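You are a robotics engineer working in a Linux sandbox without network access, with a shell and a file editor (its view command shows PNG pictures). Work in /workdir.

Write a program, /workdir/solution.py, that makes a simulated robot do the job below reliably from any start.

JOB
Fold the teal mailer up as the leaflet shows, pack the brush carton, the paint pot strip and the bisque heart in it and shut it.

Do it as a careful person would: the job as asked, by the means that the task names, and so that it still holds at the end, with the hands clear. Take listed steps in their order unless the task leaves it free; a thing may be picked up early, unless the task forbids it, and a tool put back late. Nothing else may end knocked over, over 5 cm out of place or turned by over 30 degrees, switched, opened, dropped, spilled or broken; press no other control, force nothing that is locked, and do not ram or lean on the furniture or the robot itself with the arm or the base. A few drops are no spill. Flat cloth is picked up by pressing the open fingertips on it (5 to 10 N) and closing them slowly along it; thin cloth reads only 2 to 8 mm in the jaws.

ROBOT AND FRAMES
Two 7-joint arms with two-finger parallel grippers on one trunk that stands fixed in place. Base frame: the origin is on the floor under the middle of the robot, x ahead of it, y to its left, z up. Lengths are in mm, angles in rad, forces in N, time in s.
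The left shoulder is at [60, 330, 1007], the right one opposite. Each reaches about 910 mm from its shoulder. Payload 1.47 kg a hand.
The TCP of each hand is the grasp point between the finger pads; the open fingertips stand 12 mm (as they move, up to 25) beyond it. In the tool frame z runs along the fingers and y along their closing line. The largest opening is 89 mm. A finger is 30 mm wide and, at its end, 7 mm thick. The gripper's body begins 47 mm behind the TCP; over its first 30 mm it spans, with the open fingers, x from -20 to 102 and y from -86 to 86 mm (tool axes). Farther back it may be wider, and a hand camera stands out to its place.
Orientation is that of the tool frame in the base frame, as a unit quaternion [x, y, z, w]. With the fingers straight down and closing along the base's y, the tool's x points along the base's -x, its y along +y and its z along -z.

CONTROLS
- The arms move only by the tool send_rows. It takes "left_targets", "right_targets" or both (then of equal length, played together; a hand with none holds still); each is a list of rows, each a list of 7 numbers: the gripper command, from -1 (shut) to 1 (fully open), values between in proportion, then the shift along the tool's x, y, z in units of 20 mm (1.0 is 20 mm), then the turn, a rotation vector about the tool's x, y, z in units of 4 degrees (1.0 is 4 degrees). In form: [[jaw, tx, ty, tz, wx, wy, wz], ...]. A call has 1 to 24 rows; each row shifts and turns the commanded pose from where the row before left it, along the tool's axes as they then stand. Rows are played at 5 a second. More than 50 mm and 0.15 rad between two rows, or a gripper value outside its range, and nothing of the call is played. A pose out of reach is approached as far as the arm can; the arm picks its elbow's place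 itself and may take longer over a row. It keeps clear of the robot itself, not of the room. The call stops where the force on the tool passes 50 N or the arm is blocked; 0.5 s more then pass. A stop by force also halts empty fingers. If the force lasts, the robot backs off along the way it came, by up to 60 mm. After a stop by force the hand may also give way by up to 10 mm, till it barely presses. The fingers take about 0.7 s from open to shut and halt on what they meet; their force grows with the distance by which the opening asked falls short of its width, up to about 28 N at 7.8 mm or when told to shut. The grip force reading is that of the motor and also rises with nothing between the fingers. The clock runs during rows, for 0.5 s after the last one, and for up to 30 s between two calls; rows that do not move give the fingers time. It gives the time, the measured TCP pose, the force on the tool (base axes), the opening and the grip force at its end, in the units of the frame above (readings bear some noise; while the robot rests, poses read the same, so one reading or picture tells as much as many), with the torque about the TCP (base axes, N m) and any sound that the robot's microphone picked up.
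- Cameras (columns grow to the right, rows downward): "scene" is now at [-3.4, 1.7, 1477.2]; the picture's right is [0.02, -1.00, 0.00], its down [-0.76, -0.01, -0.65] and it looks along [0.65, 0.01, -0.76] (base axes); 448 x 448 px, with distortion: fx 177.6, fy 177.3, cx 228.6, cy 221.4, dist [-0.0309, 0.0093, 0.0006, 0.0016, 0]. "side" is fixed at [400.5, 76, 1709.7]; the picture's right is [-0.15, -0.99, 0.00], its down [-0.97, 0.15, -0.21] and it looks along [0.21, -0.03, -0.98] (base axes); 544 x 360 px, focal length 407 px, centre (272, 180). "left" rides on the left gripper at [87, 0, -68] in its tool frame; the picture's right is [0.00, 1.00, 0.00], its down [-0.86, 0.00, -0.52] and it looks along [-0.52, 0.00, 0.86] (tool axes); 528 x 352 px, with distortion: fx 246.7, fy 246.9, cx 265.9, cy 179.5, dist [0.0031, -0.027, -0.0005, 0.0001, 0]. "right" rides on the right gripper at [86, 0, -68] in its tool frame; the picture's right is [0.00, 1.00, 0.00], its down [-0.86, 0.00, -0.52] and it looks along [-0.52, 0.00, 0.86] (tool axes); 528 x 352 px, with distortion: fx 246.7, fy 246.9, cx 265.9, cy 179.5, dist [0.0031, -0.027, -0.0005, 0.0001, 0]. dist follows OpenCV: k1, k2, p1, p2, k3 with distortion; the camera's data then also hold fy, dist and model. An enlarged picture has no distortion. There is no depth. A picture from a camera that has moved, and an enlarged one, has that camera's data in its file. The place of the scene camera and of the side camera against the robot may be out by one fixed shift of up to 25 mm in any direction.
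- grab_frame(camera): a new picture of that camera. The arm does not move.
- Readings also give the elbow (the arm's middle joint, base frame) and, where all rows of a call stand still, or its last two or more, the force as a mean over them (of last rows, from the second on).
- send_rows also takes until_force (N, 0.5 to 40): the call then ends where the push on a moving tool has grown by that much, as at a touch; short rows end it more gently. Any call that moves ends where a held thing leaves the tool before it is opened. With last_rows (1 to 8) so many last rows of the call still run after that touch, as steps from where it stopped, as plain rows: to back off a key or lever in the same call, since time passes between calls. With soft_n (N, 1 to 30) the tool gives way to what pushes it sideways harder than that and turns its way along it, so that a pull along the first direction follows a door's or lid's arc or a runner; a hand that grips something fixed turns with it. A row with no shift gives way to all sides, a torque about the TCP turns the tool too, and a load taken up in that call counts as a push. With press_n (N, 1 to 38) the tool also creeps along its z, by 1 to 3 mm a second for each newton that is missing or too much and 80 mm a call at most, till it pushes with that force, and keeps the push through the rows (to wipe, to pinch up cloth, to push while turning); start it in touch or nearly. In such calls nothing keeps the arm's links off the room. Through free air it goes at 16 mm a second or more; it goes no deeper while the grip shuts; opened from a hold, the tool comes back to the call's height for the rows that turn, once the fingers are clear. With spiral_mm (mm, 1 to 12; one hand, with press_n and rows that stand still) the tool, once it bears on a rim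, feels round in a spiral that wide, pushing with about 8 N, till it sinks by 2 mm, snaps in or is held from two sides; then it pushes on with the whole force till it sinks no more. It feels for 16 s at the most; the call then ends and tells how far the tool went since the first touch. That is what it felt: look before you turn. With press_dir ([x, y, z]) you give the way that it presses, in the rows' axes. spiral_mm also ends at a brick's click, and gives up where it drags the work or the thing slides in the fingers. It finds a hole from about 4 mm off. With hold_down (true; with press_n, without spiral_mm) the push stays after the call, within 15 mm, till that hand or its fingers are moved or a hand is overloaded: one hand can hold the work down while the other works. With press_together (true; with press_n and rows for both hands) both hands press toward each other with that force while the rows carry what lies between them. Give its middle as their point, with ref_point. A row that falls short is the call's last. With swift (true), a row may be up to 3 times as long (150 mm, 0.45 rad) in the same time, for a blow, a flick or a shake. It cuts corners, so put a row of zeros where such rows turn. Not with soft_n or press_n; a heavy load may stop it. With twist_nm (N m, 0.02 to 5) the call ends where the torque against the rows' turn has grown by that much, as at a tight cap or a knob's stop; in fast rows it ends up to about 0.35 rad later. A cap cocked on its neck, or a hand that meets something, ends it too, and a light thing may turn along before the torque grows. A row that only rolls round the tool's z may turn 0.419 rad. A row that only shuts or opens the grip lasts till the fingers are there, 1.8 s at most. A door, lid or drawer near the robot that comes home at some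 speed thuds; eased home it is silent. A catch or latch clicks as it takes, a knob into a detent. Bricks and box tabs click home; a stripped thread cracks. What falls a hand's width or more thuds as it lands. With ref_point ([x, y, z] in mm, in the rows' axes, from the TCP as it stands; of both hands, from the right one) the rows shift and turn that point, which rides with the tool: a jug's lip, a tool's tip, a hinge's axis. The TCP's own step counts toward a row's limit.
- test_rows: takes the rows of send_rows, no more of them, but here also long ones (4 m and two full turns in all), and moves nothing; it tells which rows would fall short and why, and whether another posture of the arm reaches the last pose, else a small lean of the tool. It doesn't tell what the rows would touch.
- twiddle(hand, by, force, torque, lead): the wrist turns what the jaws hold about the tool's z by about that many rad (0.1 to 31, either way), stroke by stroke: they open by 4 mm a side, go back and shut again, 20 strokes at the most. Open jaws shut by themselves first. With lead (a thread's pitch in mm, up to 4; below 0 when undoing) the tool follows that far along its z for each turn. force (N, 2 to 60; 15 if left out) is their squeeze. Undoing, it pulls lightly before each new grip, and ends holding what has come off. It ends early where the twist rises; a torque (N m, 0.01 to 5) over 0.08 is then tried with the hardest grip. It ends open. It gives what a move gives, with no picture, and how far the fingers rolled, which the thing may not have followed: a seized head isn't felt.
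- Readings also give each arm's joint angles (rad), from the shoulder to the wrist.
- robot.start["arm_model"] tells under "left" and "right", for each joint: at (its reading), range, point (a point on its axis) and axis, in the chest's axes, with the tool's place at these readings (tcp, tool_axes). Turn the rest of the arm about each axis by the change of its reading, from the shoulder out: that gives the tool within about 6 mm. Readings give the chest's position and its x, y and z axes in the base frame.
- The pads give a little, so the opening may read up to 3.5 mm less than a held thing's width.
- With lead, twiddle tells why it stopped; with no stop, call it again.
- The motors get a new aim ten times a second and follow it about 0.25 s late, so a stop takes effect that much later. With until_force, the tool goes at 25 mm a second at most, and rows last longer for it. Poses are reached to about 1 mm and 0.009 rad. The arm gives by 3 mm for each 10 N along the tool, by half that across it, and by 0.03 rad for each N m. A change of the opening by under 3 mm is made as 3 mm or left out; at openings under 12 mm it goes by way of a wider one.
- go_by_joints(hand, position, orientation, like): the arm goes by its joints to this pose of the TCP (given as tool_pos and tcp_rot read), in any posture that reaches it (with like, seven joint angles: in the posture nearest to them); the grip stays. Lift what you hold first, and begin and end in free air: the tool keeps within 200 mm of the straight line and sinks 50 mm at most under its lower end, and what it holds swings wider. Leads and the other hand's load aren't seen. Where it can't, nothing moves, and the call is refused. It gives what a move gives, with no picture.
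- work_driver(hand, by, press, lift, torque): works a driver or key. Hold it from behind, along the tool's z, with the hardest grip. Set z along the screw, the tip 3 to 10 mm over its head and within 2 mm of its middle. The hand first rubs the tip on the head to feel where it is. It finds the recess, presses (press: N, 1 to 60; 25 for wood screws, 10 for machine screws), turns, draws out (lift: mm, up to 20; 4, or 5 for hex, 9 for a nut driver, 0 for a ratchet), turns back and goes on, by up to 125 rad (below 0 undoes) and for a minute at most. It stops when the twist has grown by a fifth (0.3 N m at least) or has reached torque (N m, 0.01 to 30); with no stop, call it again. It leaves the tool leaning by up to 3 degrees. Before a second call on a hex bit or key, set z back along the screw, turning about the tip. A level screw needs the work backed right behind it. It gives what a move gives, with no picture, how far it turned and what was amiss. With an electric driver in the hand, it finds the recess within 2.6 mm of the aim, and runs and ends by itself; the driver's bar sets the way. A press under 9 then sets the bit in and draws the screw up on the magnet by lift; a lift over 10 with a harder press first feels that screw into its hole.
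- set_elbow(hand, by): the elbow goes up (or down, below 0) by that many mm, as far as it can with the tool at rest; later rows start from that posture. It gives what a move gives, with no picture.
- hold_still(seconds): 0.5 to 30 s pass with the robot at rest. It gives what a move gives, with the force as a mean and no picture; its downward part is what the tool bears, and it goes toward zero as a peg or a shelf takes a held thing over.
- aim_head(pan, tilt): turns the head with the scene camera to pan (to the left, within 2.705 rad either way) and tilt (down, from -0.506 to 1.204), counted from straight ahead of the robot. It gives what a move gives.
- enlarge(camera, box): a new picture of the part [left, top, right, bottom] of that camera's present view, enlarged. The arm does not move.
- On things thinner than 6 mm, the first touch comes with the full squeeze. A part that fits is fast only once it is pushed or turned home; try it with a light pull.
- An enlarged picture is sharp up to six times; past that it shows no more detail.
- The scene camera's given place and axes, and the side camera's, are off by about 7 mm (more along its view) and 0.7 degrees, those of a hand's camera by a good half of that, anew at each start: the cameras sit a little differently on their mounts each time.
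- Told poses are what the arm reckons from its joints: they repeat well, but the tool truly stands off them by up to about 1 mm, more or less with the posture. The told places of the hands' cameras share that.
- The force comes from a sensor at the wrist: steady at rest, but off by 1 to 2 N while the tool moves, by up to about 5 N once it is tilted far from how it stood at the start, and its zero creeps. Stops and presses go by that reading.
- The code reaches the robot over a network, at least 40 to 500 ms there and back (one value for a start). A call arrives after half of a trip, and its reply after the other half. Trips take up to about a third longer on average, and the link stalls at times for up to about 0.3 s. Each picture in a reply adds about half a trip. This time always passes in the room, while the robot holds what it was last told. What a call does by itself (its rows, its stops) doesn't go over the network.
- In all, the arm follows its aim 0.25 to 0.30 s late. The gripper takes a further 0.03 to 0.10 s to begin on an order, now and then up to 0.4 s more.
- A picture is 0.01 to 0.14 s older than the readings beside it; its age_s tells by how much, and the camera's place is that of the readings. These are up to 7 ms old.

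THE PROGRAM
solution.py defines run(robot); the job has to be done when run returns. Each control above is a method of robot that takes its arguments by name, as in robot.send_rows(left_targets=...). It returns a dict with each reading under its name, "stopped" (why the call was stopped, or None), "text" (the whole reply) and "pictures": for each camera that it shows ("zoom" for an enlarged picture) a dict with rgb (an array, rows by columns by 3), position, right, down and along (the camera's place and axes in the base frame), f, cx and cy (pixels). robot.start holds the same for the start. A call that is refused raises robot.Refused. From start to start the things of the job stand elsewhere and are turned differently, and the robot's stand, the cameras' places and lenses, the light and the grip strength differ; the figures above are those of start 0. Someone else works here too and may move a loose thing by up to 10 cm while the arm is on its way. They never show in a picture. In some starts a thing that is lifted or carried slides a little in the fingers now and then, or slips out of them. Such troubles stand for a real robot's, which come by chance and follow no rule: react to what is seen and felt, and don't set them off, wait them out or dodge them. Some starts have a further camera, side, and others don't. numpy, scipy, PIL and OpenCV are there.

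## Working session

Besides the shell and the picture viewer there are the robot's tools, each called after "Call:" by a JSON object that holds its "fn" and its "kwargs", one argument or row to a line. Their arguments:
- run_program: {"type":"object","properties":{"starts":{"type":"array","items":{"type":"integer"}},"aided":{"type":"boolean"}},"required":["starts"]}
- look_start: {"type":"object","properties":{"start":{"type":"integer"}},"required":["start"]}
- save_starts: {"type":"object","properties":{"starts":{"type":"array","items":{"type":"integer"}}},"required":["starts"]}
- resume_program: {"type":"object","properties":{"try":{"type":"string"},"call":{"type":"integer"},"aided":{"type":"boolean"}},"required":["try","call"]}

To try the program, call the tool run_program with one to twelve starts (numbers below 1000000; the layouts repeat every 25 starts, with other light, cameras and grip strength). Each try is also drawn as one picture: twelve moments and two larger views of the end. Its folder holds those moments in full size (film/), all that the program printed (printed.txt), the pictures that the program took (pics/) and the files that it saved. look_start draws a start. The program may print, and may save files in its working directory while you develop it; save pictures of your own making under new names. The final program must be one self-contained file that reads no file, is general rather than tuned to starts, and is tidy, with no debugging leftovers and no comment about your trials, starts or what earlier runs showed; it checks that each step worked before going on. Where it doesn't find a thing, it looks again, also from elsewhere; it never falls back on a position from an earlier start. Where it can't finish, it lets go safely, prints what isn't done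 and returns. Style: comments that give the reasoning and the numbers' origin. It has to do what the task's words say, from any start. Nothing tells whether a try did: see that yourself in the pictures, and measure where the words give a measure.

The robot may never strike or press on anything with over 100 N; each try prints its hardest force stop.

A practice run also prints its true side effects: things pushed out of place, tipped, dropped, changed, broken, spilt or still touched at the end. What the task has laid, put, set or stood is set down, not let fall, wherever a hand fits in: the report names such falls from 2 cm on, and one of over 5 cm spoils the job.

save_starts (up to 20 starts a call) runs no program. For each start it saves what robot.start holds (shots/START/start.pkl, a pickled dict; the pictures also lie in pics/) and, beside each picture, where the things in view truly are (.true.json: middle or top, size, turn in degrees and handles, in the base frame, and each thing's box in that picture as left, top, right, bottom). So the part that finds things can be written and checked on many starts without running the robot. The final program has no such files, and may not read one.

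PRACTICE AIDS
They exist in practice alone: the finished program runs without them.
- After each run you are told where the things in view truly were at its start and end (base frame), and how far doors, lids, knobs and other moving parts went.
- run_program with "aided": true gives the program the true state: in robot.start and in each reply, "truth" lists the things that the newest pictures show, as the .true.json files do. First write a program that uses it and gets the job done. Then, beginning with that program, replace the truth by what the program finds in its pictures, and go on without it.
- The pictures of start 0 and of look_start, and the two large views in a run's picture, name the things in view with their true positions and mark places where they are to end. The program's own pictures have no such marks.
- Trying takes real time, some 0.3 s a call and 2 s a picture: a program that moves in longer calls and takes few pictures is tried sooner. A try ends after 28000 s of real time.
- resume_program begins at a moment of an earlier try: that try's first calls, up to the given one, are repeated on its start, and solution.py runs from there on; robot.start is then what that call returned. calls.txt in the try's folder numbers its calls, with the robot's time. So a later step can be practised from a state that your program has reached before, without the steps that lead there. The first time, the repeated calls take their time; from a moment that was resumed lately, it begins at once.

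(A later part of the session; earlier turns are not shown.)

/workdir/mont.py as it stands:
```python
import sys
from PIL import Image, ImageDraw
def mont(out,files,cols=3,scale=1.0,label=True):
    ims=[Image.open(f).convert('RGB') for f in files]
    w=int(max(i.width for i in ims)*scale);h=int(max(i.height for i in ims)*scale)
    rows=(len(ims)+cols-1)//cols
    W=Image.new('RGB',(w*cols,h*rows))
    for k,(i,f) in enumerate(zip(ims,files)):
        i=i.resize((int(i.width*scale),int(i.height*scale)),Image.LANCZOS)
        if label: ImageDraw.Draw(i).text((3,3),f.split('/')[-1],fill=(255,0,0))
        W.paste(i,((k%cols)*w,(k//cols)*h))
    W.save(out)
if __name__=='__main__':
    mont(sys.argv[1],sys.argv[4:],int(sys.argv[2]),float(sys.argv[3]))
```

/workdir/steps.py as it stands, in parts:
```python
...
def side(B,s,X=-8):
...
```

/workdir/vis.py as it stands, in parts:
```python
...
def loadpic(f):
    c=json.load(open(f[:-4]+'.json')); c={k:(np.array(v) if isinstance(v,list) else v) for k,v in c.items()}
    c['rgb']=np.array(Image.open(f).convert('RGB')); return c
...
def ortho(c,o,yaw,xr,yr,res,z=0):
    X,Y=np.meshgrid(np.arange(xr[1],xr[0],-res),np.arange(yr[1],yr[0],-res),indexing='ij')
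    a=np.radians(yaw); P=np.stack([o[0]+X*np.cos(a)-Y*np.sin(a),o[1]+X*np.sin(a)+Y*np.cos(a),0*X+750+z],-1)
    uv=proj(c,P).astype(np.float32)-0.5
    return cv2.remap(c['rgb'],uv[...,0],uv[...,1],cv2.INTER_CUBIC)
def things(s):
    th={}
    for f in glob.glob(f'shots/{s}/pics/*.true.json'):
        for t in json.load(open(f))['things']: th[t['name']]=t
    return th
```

View /workdir/runs/034_start12/film.png

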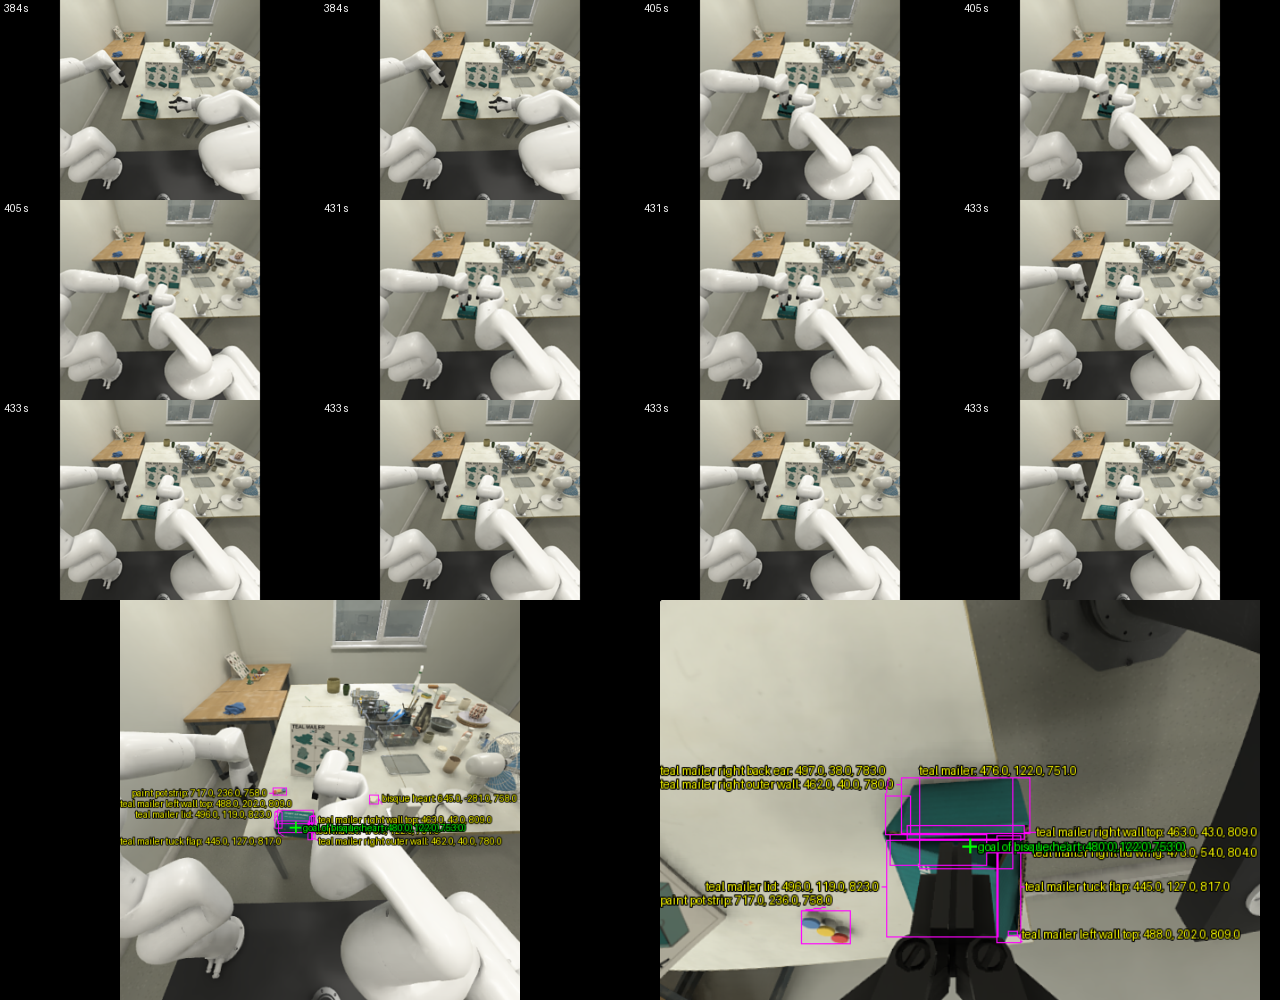

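```bash
cd /workdir && ls runs/034_start12/pics | tail -30; ls runs/034_start12/film
```

```text
285_zoom.json
285_zoom.png
292_left.json
292_left.png
294_right.json
294_right.png
296_right.json
296_right.png
299_right.json
299_right.png
301_right.json
301_right.png
303_right.json
303_right.png
305_right.json
305_right.png
307_right.json
307_right.png
309_right.json
309_right.png
311_right.json
311_right.png
313_right.json
313_right.png
319_scene.json
319_scene.png
320_zoom.json
320_zoom.png
00_384s.png
01_384s.png
02_405s.png
03_405s.png
04_405s.png
05_431s.png
06_431s.png
07_433s.png
08_433s.png
09_433s.png
10_433s.png
11_433s.png
```

```bash
cd /workdir && P=runs/034_start12/pics; python3 mont.py v/m.png 3 1 $P/296_right.png $P/303_right.png $P/305_right.png $P/307_right.png $P/309_right.png $P/311_right.png $P/313_right.png $P/320_zoom.png $P/292_left.png
```

```text
(no output)
```

View /workdir/v/m.png

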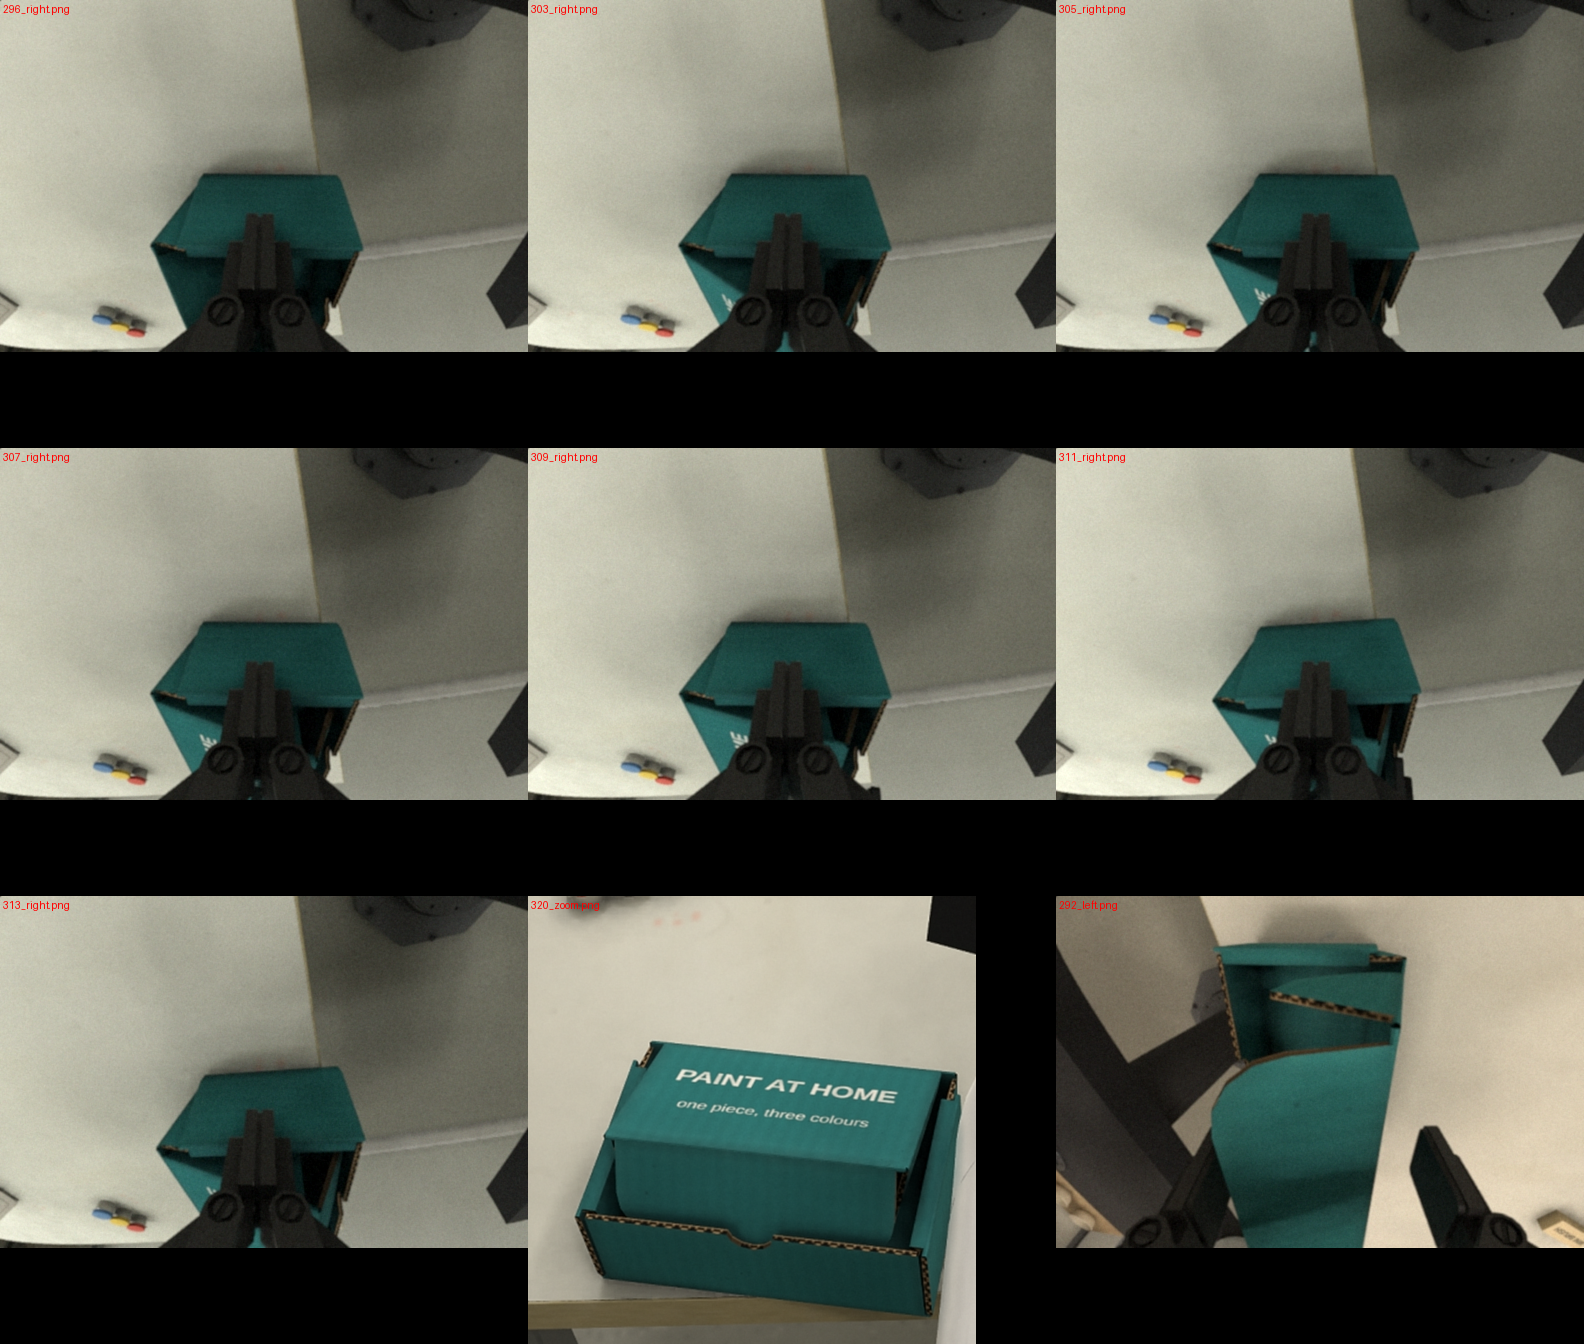

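```bash
cd /workdir && ls runs/034_start12; tail -22 runs/034_start12/calls.txt | cut -c1-330; P=runs/034_start12/pics; python3 mont.py v/m.png 2 2 $P/307_right.png $P/309_right.png $P/311_right.png $P/313_right.png
```

```text
calls.txt
film
film.png
pics
printed.txt
solution.py
255 405.3 s send_rows
256 405.4 s grab_frame
257 406.8 s send_rows
258 406.9 s grab_frame
259 408.0 s send_rows
260 408.1 s grab_frame
261 409.3 s send_rows
262 409.4 s grab_frame
263 411.4 s send_rows
264 411.5 s grab_frame
265 412.9 s send_rows
266 413.0 s grab_frame
267 415.5 s send_rows
268 415.6 s grab_frame
269 418.0 s send_rows
270 418.1 s grab_frame
271 419.1 s send_rows
272 420.3 s send_rows
273 430.9 s hold_still
274 432.7 s send_rows
275 432.8 s grab_frame
276 432.9 s enlarge
```

View /workdir/v/m.png

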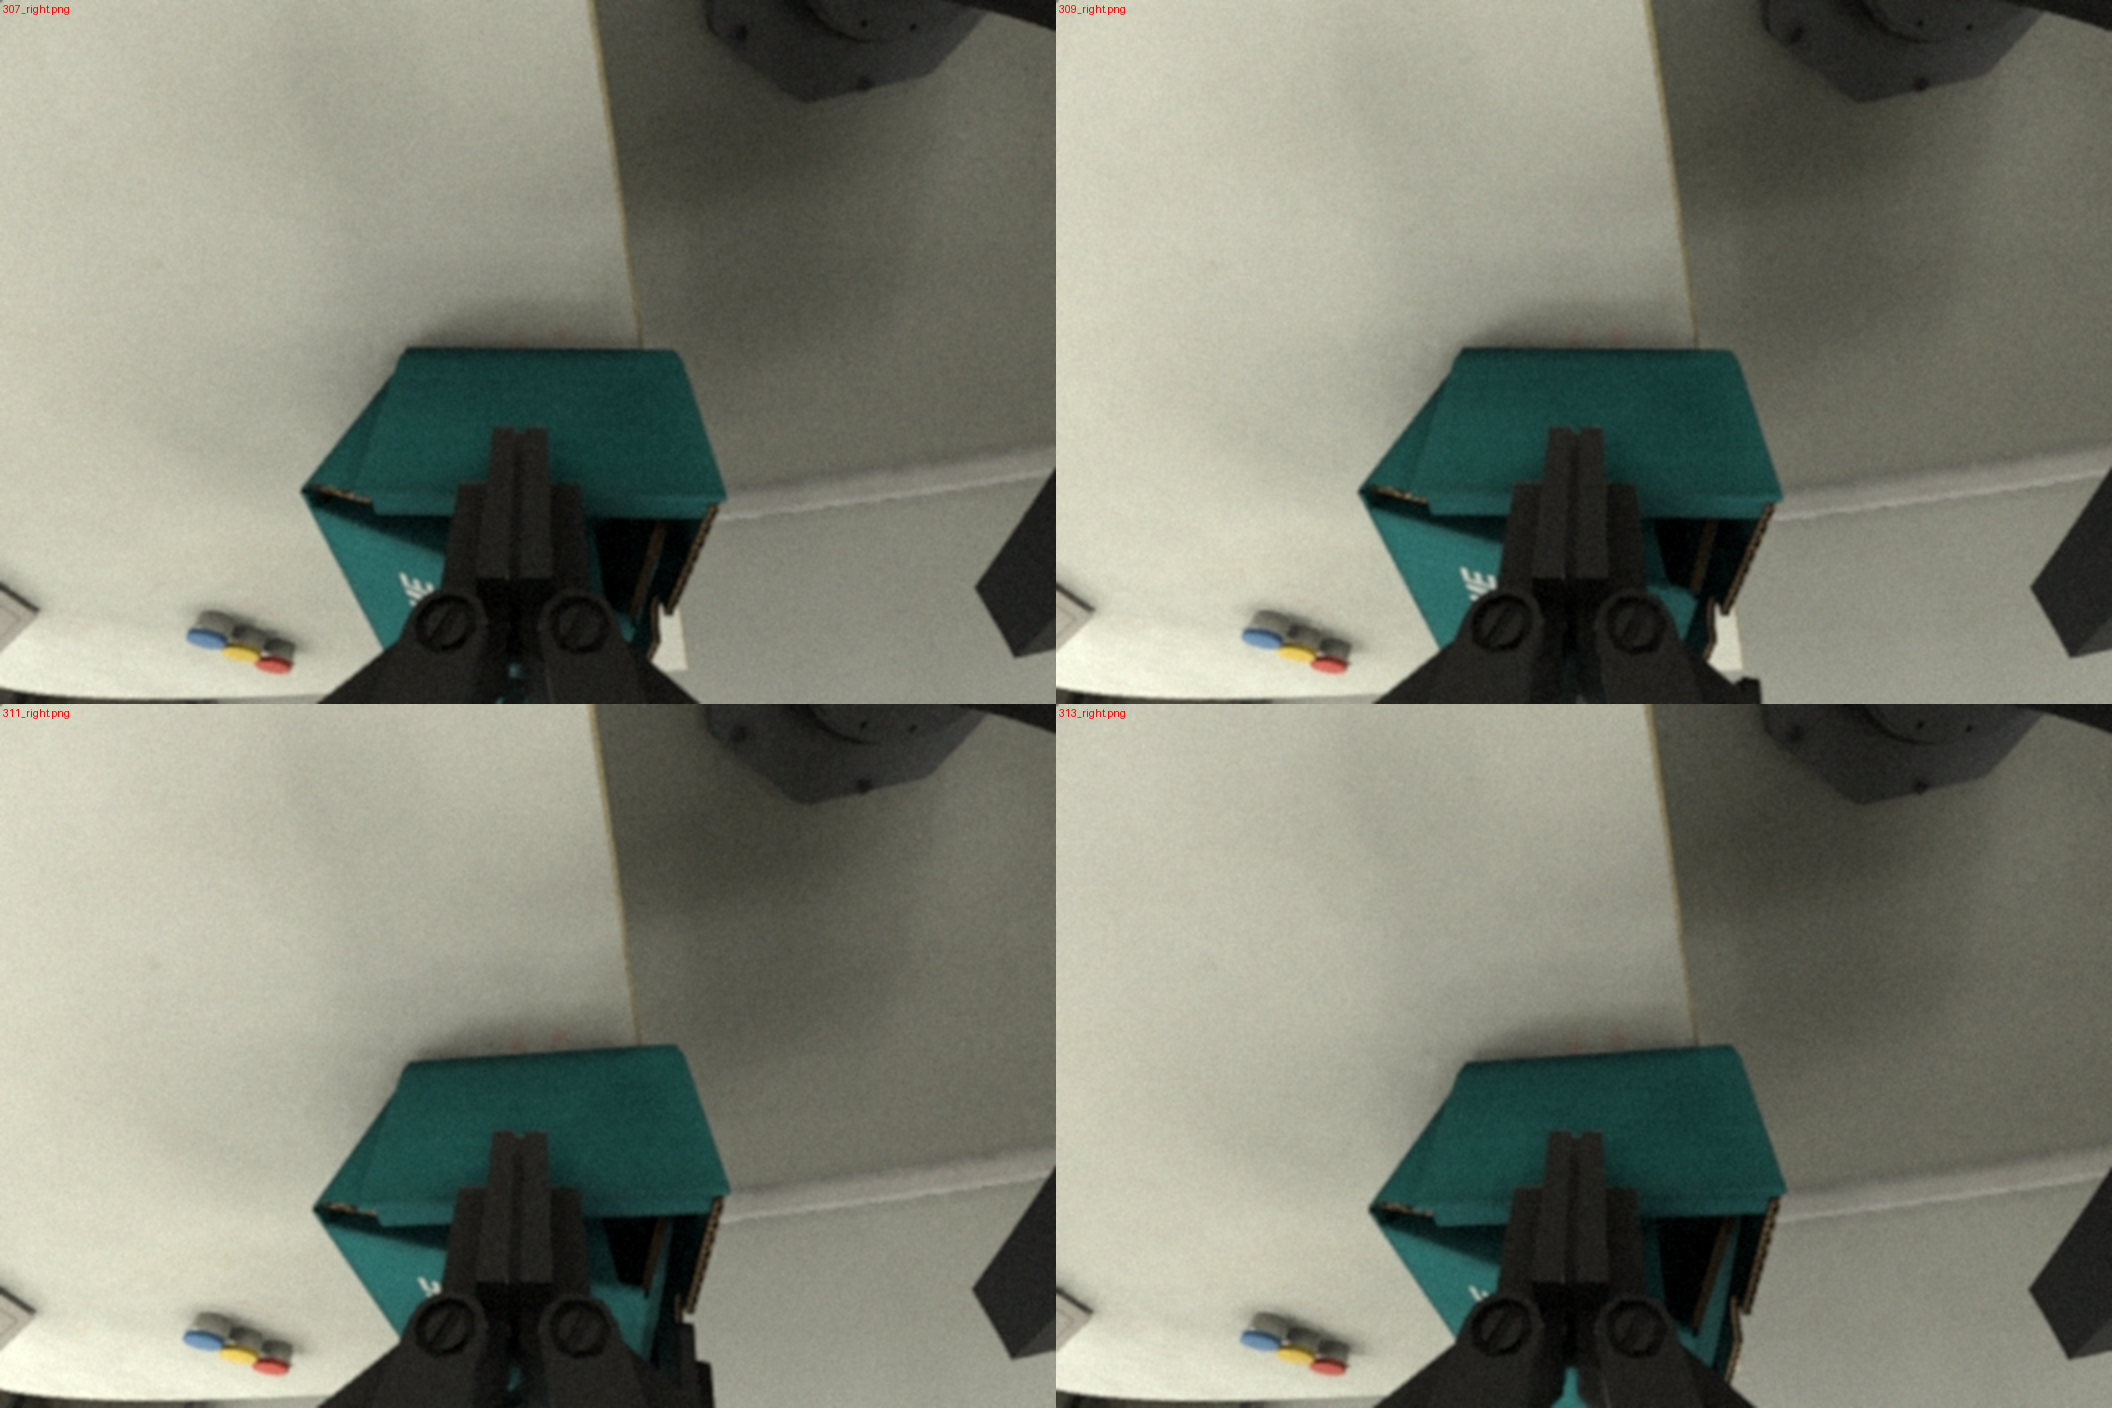

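```bash
cd /workdir
cut -c1-200 runs/030_start12/printed.txt; cat model.py; cat chk.py
```

```text
grab w2.8 r(-47.3 -27.2 16.9) F(0.8 0.1 1.3) M[499, 53, 752] 3 t0 F=90 B=78 LID=-7 lfe=-4 rfe=-4 rbe=-21 lw=13
carried r(-45.8 -26.8 17.1) F(0.0 -0.8 3.5) M[481, 85, 752] 5 t0 F=90 B=78 LID=-7 lfe=-4 rfe=-4 rbe=-21 lw=13
e45 l(38.4 102.6 20.9) F(1.9 0.3 0.0) r(-46.5 -27.0 16.9) F(-0.8 -0.1 3.5) M[480, 85, 752] 6 t1 F=91 B=96 lfe=-4 rfe=-4 lbe=28 rbe=-21 lw=13
SHORT left 15.7 [-1.276, 1.314, 1.145, 2.311, 0.03, 0.428, -1.892] [190.0, 593.0, 1061.1] []
e l(37.1 61.0 19.1) F(4.8 19.6 0.8) r(-41.9 -41.3 16.7) F(-3.2 -17.1 7.4) M[489, 66, 752] -1 t1 F=92 B=94 lfe=-4 rfe=-4 lbe=96 rbe=-21 lo=1 ro=1 lt=1 lw=13
free l(25.3 149.7 21.8) F(0.5 0.1 0.0) M[481, 83, 752] 5 t0 F=90 B=87 lfe=-4 rfe=-4 lbe=51 rbe=-21 lo=1 ro=1 lt=1 lw=13
carried r(-45.5 -27.8 17.2) F(0.2 -1.3 1.6) M[481, 84, 752] 5 t0 F=90 B=87 lfe=-4 rfe=-4 lbe=51 rbe=-21 lo=1 ro=1 lt=1 lw=13
e45 l(-38.2 102.5 21.5) F(-1.4 0.2 0.1) r(-44.7 -27.7 17.4) F(2.3 0.7 2.6) M[483, 83, 752] 4 t0 F=90 B=87 lfe=33 rfe=-4 lbe=51 rbe=-21 lo=1 ro=1 lt=1
e l(-25.0 47.6 21.5) F(1.1 1.6 0.1) r(-46.2 -28.4 17.0) F(0.5 -1.1 3.4) M[481, 83, 752] 5 t0 F=90 B=86 lfe=162 rfe=-4 lbe=59 rbe=-21 lo=1 ro=1 lt=1 lw=13
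free l(-25.4 150.1 21.1) F(0.7 -0.1 0.0) M[481, 83, 752] 5 t0 F=90 B=86 lfe=83 rfe=-4 lbe=51 rbe=-21 lo=1 ro=1 lt=1
grab w2.8 l(-46.2 26.8 17.2) F(0.4 -0.0 1.2) M[480, 83, 751] 5 t0 F=90 B=85 LID=-6 lfe=83 rfe=-4 lbe=51 lo=0 lt=1 lw=13
carried l(-45.2 27.7 17.3) F(0.1 -0.0 2.8) M[482, 85, 751] -28 t0 F=90 B=83 LID=-6 lfe=83 rfe=-4 lbe=51 rbe=-21 lo=0 lt=1 lw=13
e45 l(-45.9 27.6 17.3) F(-1.4 0.1 0.9) r(40.3 -102.7 21.3) F(2.2 -0.5 -0.3) M[481, 85, 752] -29 t0 F=91 B=94 lfe=83 rfe=-4 lbe=51 rbe=31 ro=1
e l(-44.7 28.0 17.6) F(1.3 1.4 0.4) r(30.2 -47.3 21.9) F(-0.5 -1.3 0.2) M[483, 85, 752] -28 t0 F=90 B=74 LID=-6 lfe=83 rfe=-4 lbe=51 rbe=160 rt=1
free r(25.8 -150.2 21.0) F(0.3 -0.1 0.1) M[482, 85, 752] -28 t0 F=90 B=73 lfe=83 rfe=-4 lbe=51 rbe=81 rt=1
carried l(-45.0 27.7 17.2) F(0.4 0.2 0.4) M[482, 85, 752] -10 t0 F=90 B=74 lfe=83 rfe=-4 lbe=51 rbe=81 lt=1 rt=1
e45 l(-44.7 27.8 17.2) F(2.5 -0.3 2.2) r(-38.3 -104.1 21.3) F(-0.6 -0.5 -0.4) M[483, 86, 751] -9 t0 F=90 B=74 lfe=83 rfe=32 lbe=51 rbe=81 lt=1 rt=1
e l(-46.1 27.6 17.3) F(-0.6 0.4 3.6) r(-24.3 -47.8 21.2) F(1.4 -0.8 -0.7) M[481, 85, 752] -10 t0 F=90 B=74 lfe=83 rfe=165 lbe=51 rbe=81 lt=1 rt=1
free r(-25.2 -150.9 20.5) F(0.4 -0.0 0.1) M[482, 86, 752] -10 t0 F=90 B=74 lfe=83 rfe=87 lbe=51 rbe=81 lt=1 rt=1
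carried l(-45.3 27.3 17.3) F(0.3 0.3 0.3) M[482, 85, 752] -25 t0 F=90 B=75 LID=-6 lfe=83 rfe=87 lbe=51 lt=1 rt=1
o88 l(-44.8 28.0 17.1) F(0.3 0.4 3.1) r(-6.9 -93.4 94.5) F(-0.2 -0.8 -0.1) M[483, 85, 752] -25 t0 F=90 B=75 lfe=83 rfe=89 lbe=51 rbe=86 ro=82 rt=6 ri=5
shut w9.2 r(-8.5 -79.3 15.3) F(-0.1 0.0 2.3) M[482, 86, 752] -25 t0 F=90 B=73 lfe=83 rfe=89 lbe=51 rbe=90 ro=90 rt=71 ri=109
press r(-0.6 -77.6 60.6) F(-0.0 0.3 0.4) M[482, 85, 752] -25 t0 F=90 B=73 lfe=83 rfe=89 lbe=51 rbe=89 ro=90 rt=83 ri=96 heard: click
press r(-0.3 -77.5 60.3) F(-0.0 0.5 1.1) M[482, 85, 752] -25 t0 F=90 B=73 lfe=83 rfe=90 lbe=51 rbe=90 ro=90 rt=86 ri=93
free l(-45.3 27.6 17.3) F(0.6 0.2 0.1) r(-9.2 -78.0 109.3) F(-0.3 0.4 0.3) M[482, 85, 752] -25 t0 F=90 B=73 lfe=83 rfe=89 lbe=51 rbe=89 ro=90 rt=86 ri=93
grab w2.8 r(-47.1 -28.2 17.5) F(0.1 -0.3 2.1) M[480, 86, 752] -25 t0 F=90 B=73 LID=-6 lfe=83 rfe=89 rbe=89 ro=90 rt=86 ri=93
carried r(-46.2 -28.6 17.5) F(-0.5 0.3 5.1) M[481, 84, 752] 25 t0 F=90 B=73 LID=-6 lfe=83 rfe=89 rbe=89 ro=90 rt=86 ri=93 lw=13
o88 l(-7.7 92.2 95.4) F(0.4 0.7 0.1) r(-45.5 -29.6 17.4) F(1.0 -0.5 3.0) M[482, 84, 752] 25 t0 F=90 lfe=89 rfe=89 rbe=89 lo=82 ro=90 lt=7 rt=86 li=6 ri=93 lw=13
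shut w9.2 l(-7.7 80.9 15.3) F(0.7 1.1 3.5) M[481, 85, 752] 25 t0 F=90 lfe=89 rfe=89 lbe=89 rbe=89 lo=90 ro=90 lt=72 rt=86 li=109 ri=93
press l(-1.0 77.9 60.5) F(0.4 0.1 1.2) M[481, 85, 752] 25 t0 F=90 lfe=89 rfe=89 lbe=89 lo=90 ro=90 lt=83 rt=86 li=96 ri=93 lw=13 heard: click
press l(-0.5 77.6 59.9) F(-0.3 -0.1 1.8) M[481, 85, 752] 25 t0 F=90 lfe=89 rfe=89 lbe=89 lo=90 ro=90 lt=90 rt=86 li=90 ri=93 lw=13
free l(-10.8 78.1 109.6) F(0.8 0.2 0.2) r(-45.5 -28.0 17.3) F(0.7 -0.1 0.0) M[481, 85, 752] 25 t0 F=90 lfe=89 rfe=89 rbe=89 lo=90 ro=90 lt=90 rt=86 li=90 ri=93 lw=13
import numpy as np
from scipy.spatial.transform import Rotation as Rot
def _sym(half): return half+[(x,-y) for x,y in half[::-1]]
_EAR=[(48.5,80),(48.5,116),(50,119),(53,120),(83.5,120),(98.4,95),(99,80)]
_WING=[(104.8,72),(105.5,77.5),(108,85),(113,94),(121.5,103.5),(131,112),(141.8,119),(165.5,119),(182,72)]
PANELS={
 'floor':(None,None,None,_sym([(-45.5,83.2),(45.5,83.2)])),
 'F':('floor',(-45.5,0),(0,1),_sym([(-90.7,0.01),(-94,7.8),(-101.7,11),(-101.7,80),(-45.5,80)])),
 'B':('floor',(45.5,0),(0,-1),_sym([(45.5,80),(102.9,80)])),
 'LID':('B',(102.9,0),(0,-1),_sym([(102.9,72),(190.3,72)])),
 'T':('LID',(190.3,0),(0,-1),_sym([(190.3,66.5),(220,66.5),(229,64),(236,57.5),(239,48)])),
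}
for _s,_g in(('l',1),('r',-1)):
    _m=lambda P,k=1:[(k*x,_g*y) for x,y in P]
    PANELS[_s+'fe']=('F',(0,80*_g),(_g,0),_m(_EAR,-1))
    PANELS[_s+'be']=('B',(0,80*_g),(_g,0),_m(_EAR))
    PANELS[_s+'o']=('floor',(0,83.2*_g),(_g,0),_m([(-46.5,83.2),(46.5,83.2),(46.5,140.3),(-46.5,140.3)]))
    PANELS[_s+'t']=(_s+'o',(0,140.3*_g),(_g,0),_m([(-42.3,140.3),(42.3,140.3),(42,147.1),(-42,147.1)]))
    PANELS[_s+'i']=(_s+'t',(0,147.1*_g),(_g,0),_m([(-42,147.1),(42,147.1),(39.2,200.7),(-39.2,200.7)]))
    PANELS[_s+'w']=('LID',(0,72*_g),(_g,0),_m(_WING))
def frames(ang):
    T={}
    for n,(par,pt,ax,_) in PANELS.items():
        if par is None: T[n]=(np.eye(3),np.zeros(3)); continue
        R=Rot.from_rotvec(np.radians(ang.get(n,0))*np.array([*ax,0.])).as_matrix(); p=np.array([*pt,1.5])
        Rp,tp=T[par]; T[n]=(Rp@R,Rp@(p-R@p)+tp)
    return T
def on(ang,n,x,y,z=1.5):
    R,t=frames(ang)[n]; return R@np.array([x,y,z],float)+t
"""dev: clearances of the hands against the blank, table and each other; reach by IK"""
import numpy as np,pickle
from model import *
from lib1 import orient,tiplen,rz
def _box(x,y,z,d=4):
    g=[np.linspace(a,b,max(2,int(abs(b-a)/d)+1)) for a,b in(x,y,z)]
    P=np.stack(np.meshgrid(*g,indexing='ij'),-1); m=np.zeros(P.shape[:3],bool)
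    m[[0,-1]]=m[:,[0,-1]]=m[:,:,[0,-1]]=True; return P[m]
def _seg(a,b,hw,t):
    out=[]
    for k in np.linspace(0,1,10):
        c=np.array(a)*(1-k)+np.array(b)*k
        out+=[(x,c[0]+dy,c[1]+dz) for x in(-hw,hw) for dy,dz in((t,0),(-t,0),(0,t),(0,-t))]
    return np.array(out)
_c={}
def hand(w):
    w=round(w)
    if w in _c: return _c[w]
    L=tiplen(w); h=w/2; P={}
    mir=lambda p:np.vstack([p,p*[1,-1,1]])
    P['pad']=mir(_box((-15,15),(h,h+7),(L-47,L),2.4))
    P['back']=mir(np.vstack([_box((-10,10),(h+7,h+15),(L-47,L-9.5)),_box((-15,15),(h+5,h+18.5),(L-60,L-47))]))
    a=(h+11.5,L-53); k=(h+26+23*(w/89)*0+21,L-76-0*w)
    o=(59+27*np.sin(np.pi/2*w/89)**0.9,L-78+(w/89)*-8)
    P['link']=mir(np.vstack([_seg(a,(o[0]-6,o[1]),8,6),_seg((o[0]-6,o[1]),(40,-88),8,6),_seg(a,(20,-75),15,5)]))
    P['body']=np.vstack([_box((-26,26),(-54,54),(-90,-58.5),6),_box((-37,37),(-56,56),(-150,-90),8)])
    P['cam']=np.vstack([_box((72,102),(-17,17),(-83,-53),6),_box((88,130),(-17,17),(-126,-80),8),_box((37,100),(-10,10),(-150,-125),8)])
    t=np.linspace(0,2*np.pi,20); P['wrist']=np.array([(46*np.cos(u),46*np.sin(u),z) for u in t for z in range(-290,-149,14)])
    _c[w]=P; return P
def place(q):
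    R=orient(*q[3:6]); p=np.array(q[:3],float)-R[:,2]*tiplen(q[6]); return {k:v@R.T+p for k,v in hand(q[6]).items()}
def pdist(P,poly):
    A=np.array(poly,float); Bv=np.roll(A,-1,0); d=Bv-A; Q=P[:,None,:2]-A
    t=np.clip((Q*d).sum(-1)/(d*d).sum(-1),0,1); e=np.linalg.norm(Q-t[...,None]*d,axis=-1).min(1)
    with np.errstate(all='ignore'): ins=(((A[:,1]>P[:,1:2])!=(Bv[:,1]>P[:,1:2]))&(Q[...,0]<d[:,0]*Q[...,1]/d[:,1])).sum(1)%2==1
    z=np.abs(P[:,2]-1.5)-1.5
    return np.where(ins,z,np.hypot(e,np.maximum(z,0)))
def near(q,ang,lim=6,edge=-60,yaw=0):
    T=frames(ang); out=[]
    for k,P in place(q).items():
        for n,(R,t) in T.items():
            d=pdist((P-t)@R,PANELS[n][3]).min()
            if d<lim: out.append(f'{k}-{n}:{d:.0f}')
        P=P@rz(yaw).T
        d=np.hypot(np.maximum(P[:,2],0),np.maximum(edge-P[:,0],0)); d=np.where((P[:,2]<0)&(P[:,0]>edge),np.maximum(P[:,2],edge-P[:,0]),d).min()
        if d<lim: out.append(f'{k}-table:{d:.0f}')
    return out
from scipy.spatial import cKDTree
def apart(a,b):
    A=place(a);B=place(b); return min((cKDTree(p).query(r)[0].min().round(),k+'-'+j) for k,p in A.items() for j,r in B.items())
ARM=pickle.load(open('shots/0/start.pkl','rb'))['arm_model']
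def fk(h,j):
    m=ARM[h]; R=np.eye(3); t=np.zeros(3); pts=[];axs=[]
    for p,a,d in zip(m['point'],m['axis'],np.array(j)-m['at']):
        p=np.array(p);a=np.array(a); pts.append(R@p+t); axs.append(R@a)
        Q=Rot.from_rotvec(a*d).as_matrix(); t=R@(p-Q@p)+t; R=R@Q
    return R@m['tcp']+t+[0,0,1007],R@np.array(m['tool_axes']).T,np.array(pts)+[0,0,1007],np.array(axs)
def reach(h,q,M=(545,50)):
    """least distance shoulder-wrist needed (max 649)"""
    R=orient(*q[3:6]); p=np.array(q[:3],float)+[*M,750]-R[:,2]*(tiplen(q[6])+149.8+97)
    d=p-[60,330 if h=='left' else -330,1007]; a=d@R[:,2]; return np.hypot(a,np.sqrt(d@d-a*a)-76)
def show(h,qs,angs,other=None,lim=5):
    for q,a in zip(qs,angs if isinstance(angs,list) else [angs]*len(qs)):
        print(np.round(q).astype(int).tolist(),'reach %d'%max(reach(h,q,(545,y)) for y in(-50,150)),' '.join(near(q,a,lim)),'' if other is None else '| %d %s'%apart(q,other))
def ik(h,p,R,j0,it=150,fix=None):
    j=np.array(j0,float); lo,hi=np.array(ARM[h]['range']).T
    for _ in range(it):
        t,Q,pts,ax=fk(h,j); e=np.r_[(p-t)/200,Rot.from_matrix(R@Q.T).as_rotvec()]
        if np.abs(e).max()<1e-3: return j
        J=np.vstack([np.cross(ax,t-pts).T/200,ax.T]); d=J.T@np.linalg.solve(J@J.T+0.01*np.eye(6),e)
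        j=np.clip(j+d*min(1,0.4/np.abs(d).max()),lo,hi)
def pose(q,M):
    R=orient(*q[3:6]); return np.array(q[:3],float)+[*M,750]-R[:,2]*tiplen(q[6]),R
```

```bash
cd /workdir && cat vis.py; ls shots/0 shots/0/pics; python3 - <<'E'
import json,glob
import numpy as np
from vis import *
for s in range(25):
    T=things(s)
    p=T['drying fan plug']['centre']; e=p[0]-85; yc=p[1]+470
    f=lambda n:'(%4.0f %4.0f %4.0f)'%(T[n]['centre'][0]-e,T[n]['centre'][1]-yc,T[n]['yaw']+(90 if n=='teal mailer' else 0)) if n in T else '-'
    print(s,int(e),int(yc),'M',f('teal mailer'),'C',f('brush carton'),'S',f('paint pot strip'),'H',f('bisque heart'),'side' if glob.glob(f'shots/{s}/pics/*side.png') else '')
print({k:(v.get('size')) for k,v in T.items() if 'teal' not in k})
E
```

```text
import numpy as np,cv2,json,glob,pickle
from PIL import Image
def loadpic(f):
    c=json.load(open(f[:-4]+'.json')); c={k:(np.array(v) if isinstance(v,list) else v) for k,v in c.items()}
    c['rgb']=np.array(Image.open(f).convert('RGB')); return c
def proj(c,P):
    d=np.asarray(P,float)-c['position']; z=d@c['along']; x=d@c['right']/z; y=d@c['down']/z
    if c.get('dist') is not None:
        k1,k2,p1,p2,k3=c['dist']; r=x*x+y*y; g=1+r*(k1+r*(k2+r*k3))
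        x,y=x*g+2*p1*x*y+p2*(r+2*x*x),y*g+p1*(r+2*y*y)+2*p2*x*y
    return np.stack([c['cx']+c['f']*x,c['cy']+c.get('fy',c['f'])*y],-1)
def ortho(c,o,yaw,xr,yr,res,z=0):
    X,Y=np.meshgrid(np.arange(xr[1],xr[0],-res),np.arange(yr[1],yr[0],-res),indexing='ij')
    a=np.radians(yaw); P=np.stack([o[0]+X*np.cos(a)-Y*np.sin(a),o[1]+X*np.sin(a)+Y*np.cos(a),0*X+750+z],-1)
    uv=proj(c,P).astype(np.float32)-0.5
    return cv2.remap(c['rgb'],uv[...,0],uv[...,1],cv2.INTER_CUBIC)
def things(s):
    th={}
    for f in glob.glob(f'shots/{s}/pics/*.true.json'):
        for t in json.load(open(f))['things']: th[t['name']]=t
    return th
shots/0:
pics
start.pkl

shots/0/pics:
000_left.json
000_left.png
000_left.true.json
000_right.json
000_right.png
000_right.true.json
000_scene.json
000_scene.png
000_scene.true.json
000_side.json
000_side.png
000_side.true.json
0 480 98 M ( 148  -19  -21) C (  40 -257 -104) S ( 284  214  158) H ( 219 -253  151) side
1 430 -2 M ( 141  -34   -6) C ( 248 -208  -17) S ( 360  178  -44) H (  87 -320   77) side
2 480 98 M ( 112  -34   15) C ( 310 -354 -161) S ( 261  260   46) H (  67 -248   60) side
3 430 148 M (  75  -88   -2) C ( 314 -310 -123) S ( 121  209   63) H ( 112 -346  140) side
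4 430 98 M ( 134  -42  -28) C ( 186 -270  162) S (  87  214   26) H ( 303 -292  -64) side
5 430 -2 M (  74  -96   -7) C ( 277 -279 -156) S ( 195   94    0) H ( 174 -333 -160) side
6 430 98 M ( 146   15  -35) C ( 326 -324  111) S ( 103  219   97) H ( 221 -229 -107) side
7 480 98 M ( 121  -75   30) C ( 262 -321  166) S ( 232  212   18) H ( 309 -157  121) sideTraceback (most recent call last):
  File "<stdin>", line 6, in <module>
KeyError: 'drying fan plug'
```

```bash
cd /workdir && python3 - <<'E'
import json,glob
import numpy as np
from vis import *
from PIL import Image
ims=[]
for s in range(25):
    T=things(s)
    if 'drying fan plug' in T: p=T['drying fan plug']['centre']; e=p[0]-85; yc=p[1]+470
    else: e,yc=0,0
    f=lambda n:'(%4.0f %4.0f %4.0f)'%(T[n]['centre'][0]-e,T[n]['centre'][1]-yc,T[n]['yaw']+(90 if n=='teal mailer' else 0)) if n in T else '-'
    if s>7: print(s,int(e),int(yc),'M',f('teal mailer'),'C',f('brush carton'),'S',f('paint pot strip'),'H',f('bisque heart'),'side' if glob.glob(f'shots/{s}/pics/*side.png') else '')
    if s in(0,3,12,22):
        c=loadpic(f'shots/{s}/pics/000_scene.png'); im=ortho(c,(e,yc),0,(-60,560),(-620,420),1.5); ims.append(im)
Image.fromarray(np.vstack([np.hstack(ims[:2]),np.hstack(ims[2:])])).save('v/m.png')
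print({k:(v.get('size')) for k,v in T.items() if 'teal' not in k})
E
```

```text
8 0 0 M ( 538  -20  -15) C ( 749 -222   16) S ( 508  271  -48) H ( 582 -317   61) side
9 430 -2 M ( 170  -54  -13) C ( 207 -305  -94) S ( 267  217  162) H ( 302 -371  -79) side
10 430 -2 M ( 146  -80   34) C ( 206 -355   86) S ( 134  134 -167) H ( 331 -285  155) side
11 430 48 M ( 136   11   -8) C ( 169 -254  -70) S ( 321  187  -87) H (  77 -316   36) side
12 430 48 M ( 147    8   -3) C ( 308 -225  134) S ( 287  188  -71) H ( 215 -329    4) side
13 430 48 M ( 134  -55  -22) C ( 265 -331   51) S ( 119  212  172) H ( 149 -284 -124) side
14 430 48 M ( 171  -15   25) C ( 271 -330  -93) S ( 203  249    5) H ( 143 -247  149) side
15 430 98 M ( 175   13   12) C ( 164 -300  -14) S (  71  240  -97) H ( 342 -281  -36) side
16 430 148 M ( 129  -86   24) C ( 339 -223  -33) S ( 342  229 -123) H (  81 -267   33) side
17 430 98 M ( 107  -18  -32) C ( 271 -297  163) S ( 104  184   57) H (  71 -303  -78) side
18 430 -52 M ( 162  -66  -20) C ( 287 -304   10) S ( 259  272 -102) H ( 192 -276  -72) side
19 480 -2 M ( 109  -38   -1) C ( 195 -281  -85) S (  97  244   51) H ( 351 -278  168) side
20 480 98 M ( 107  -11  -34) C ( 269 -332  -76) S ( 325  237  -12) H ( 150 -280 -172) side
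21 430 48 M ( 148  -31  -31) C ( 346 -309  115) S ( 336  230 -118) H ( 151 -223  150) side
22 430 148 M ( 171   59  246) C ( 291 -233  -24) S ( 138  257 -124) H ( 108 -308  169) side
23 430 -2 M ( 149   -6   -2) C ( 278 -320  -90) S ( 234  230  -42) H ( 118 -322   37) side
24 0 0 M ( 585  100  -21) C ( 648 -120  -10) S ( 834  231 -161) H ( 560 -194 -167) side
{'brush carton': [85.0, 28.0, 16.0], 'paint pot strip': [76.0, 24.0, 16.0], 'bisque heart': [49.0, 45.0, 16.0]}
```

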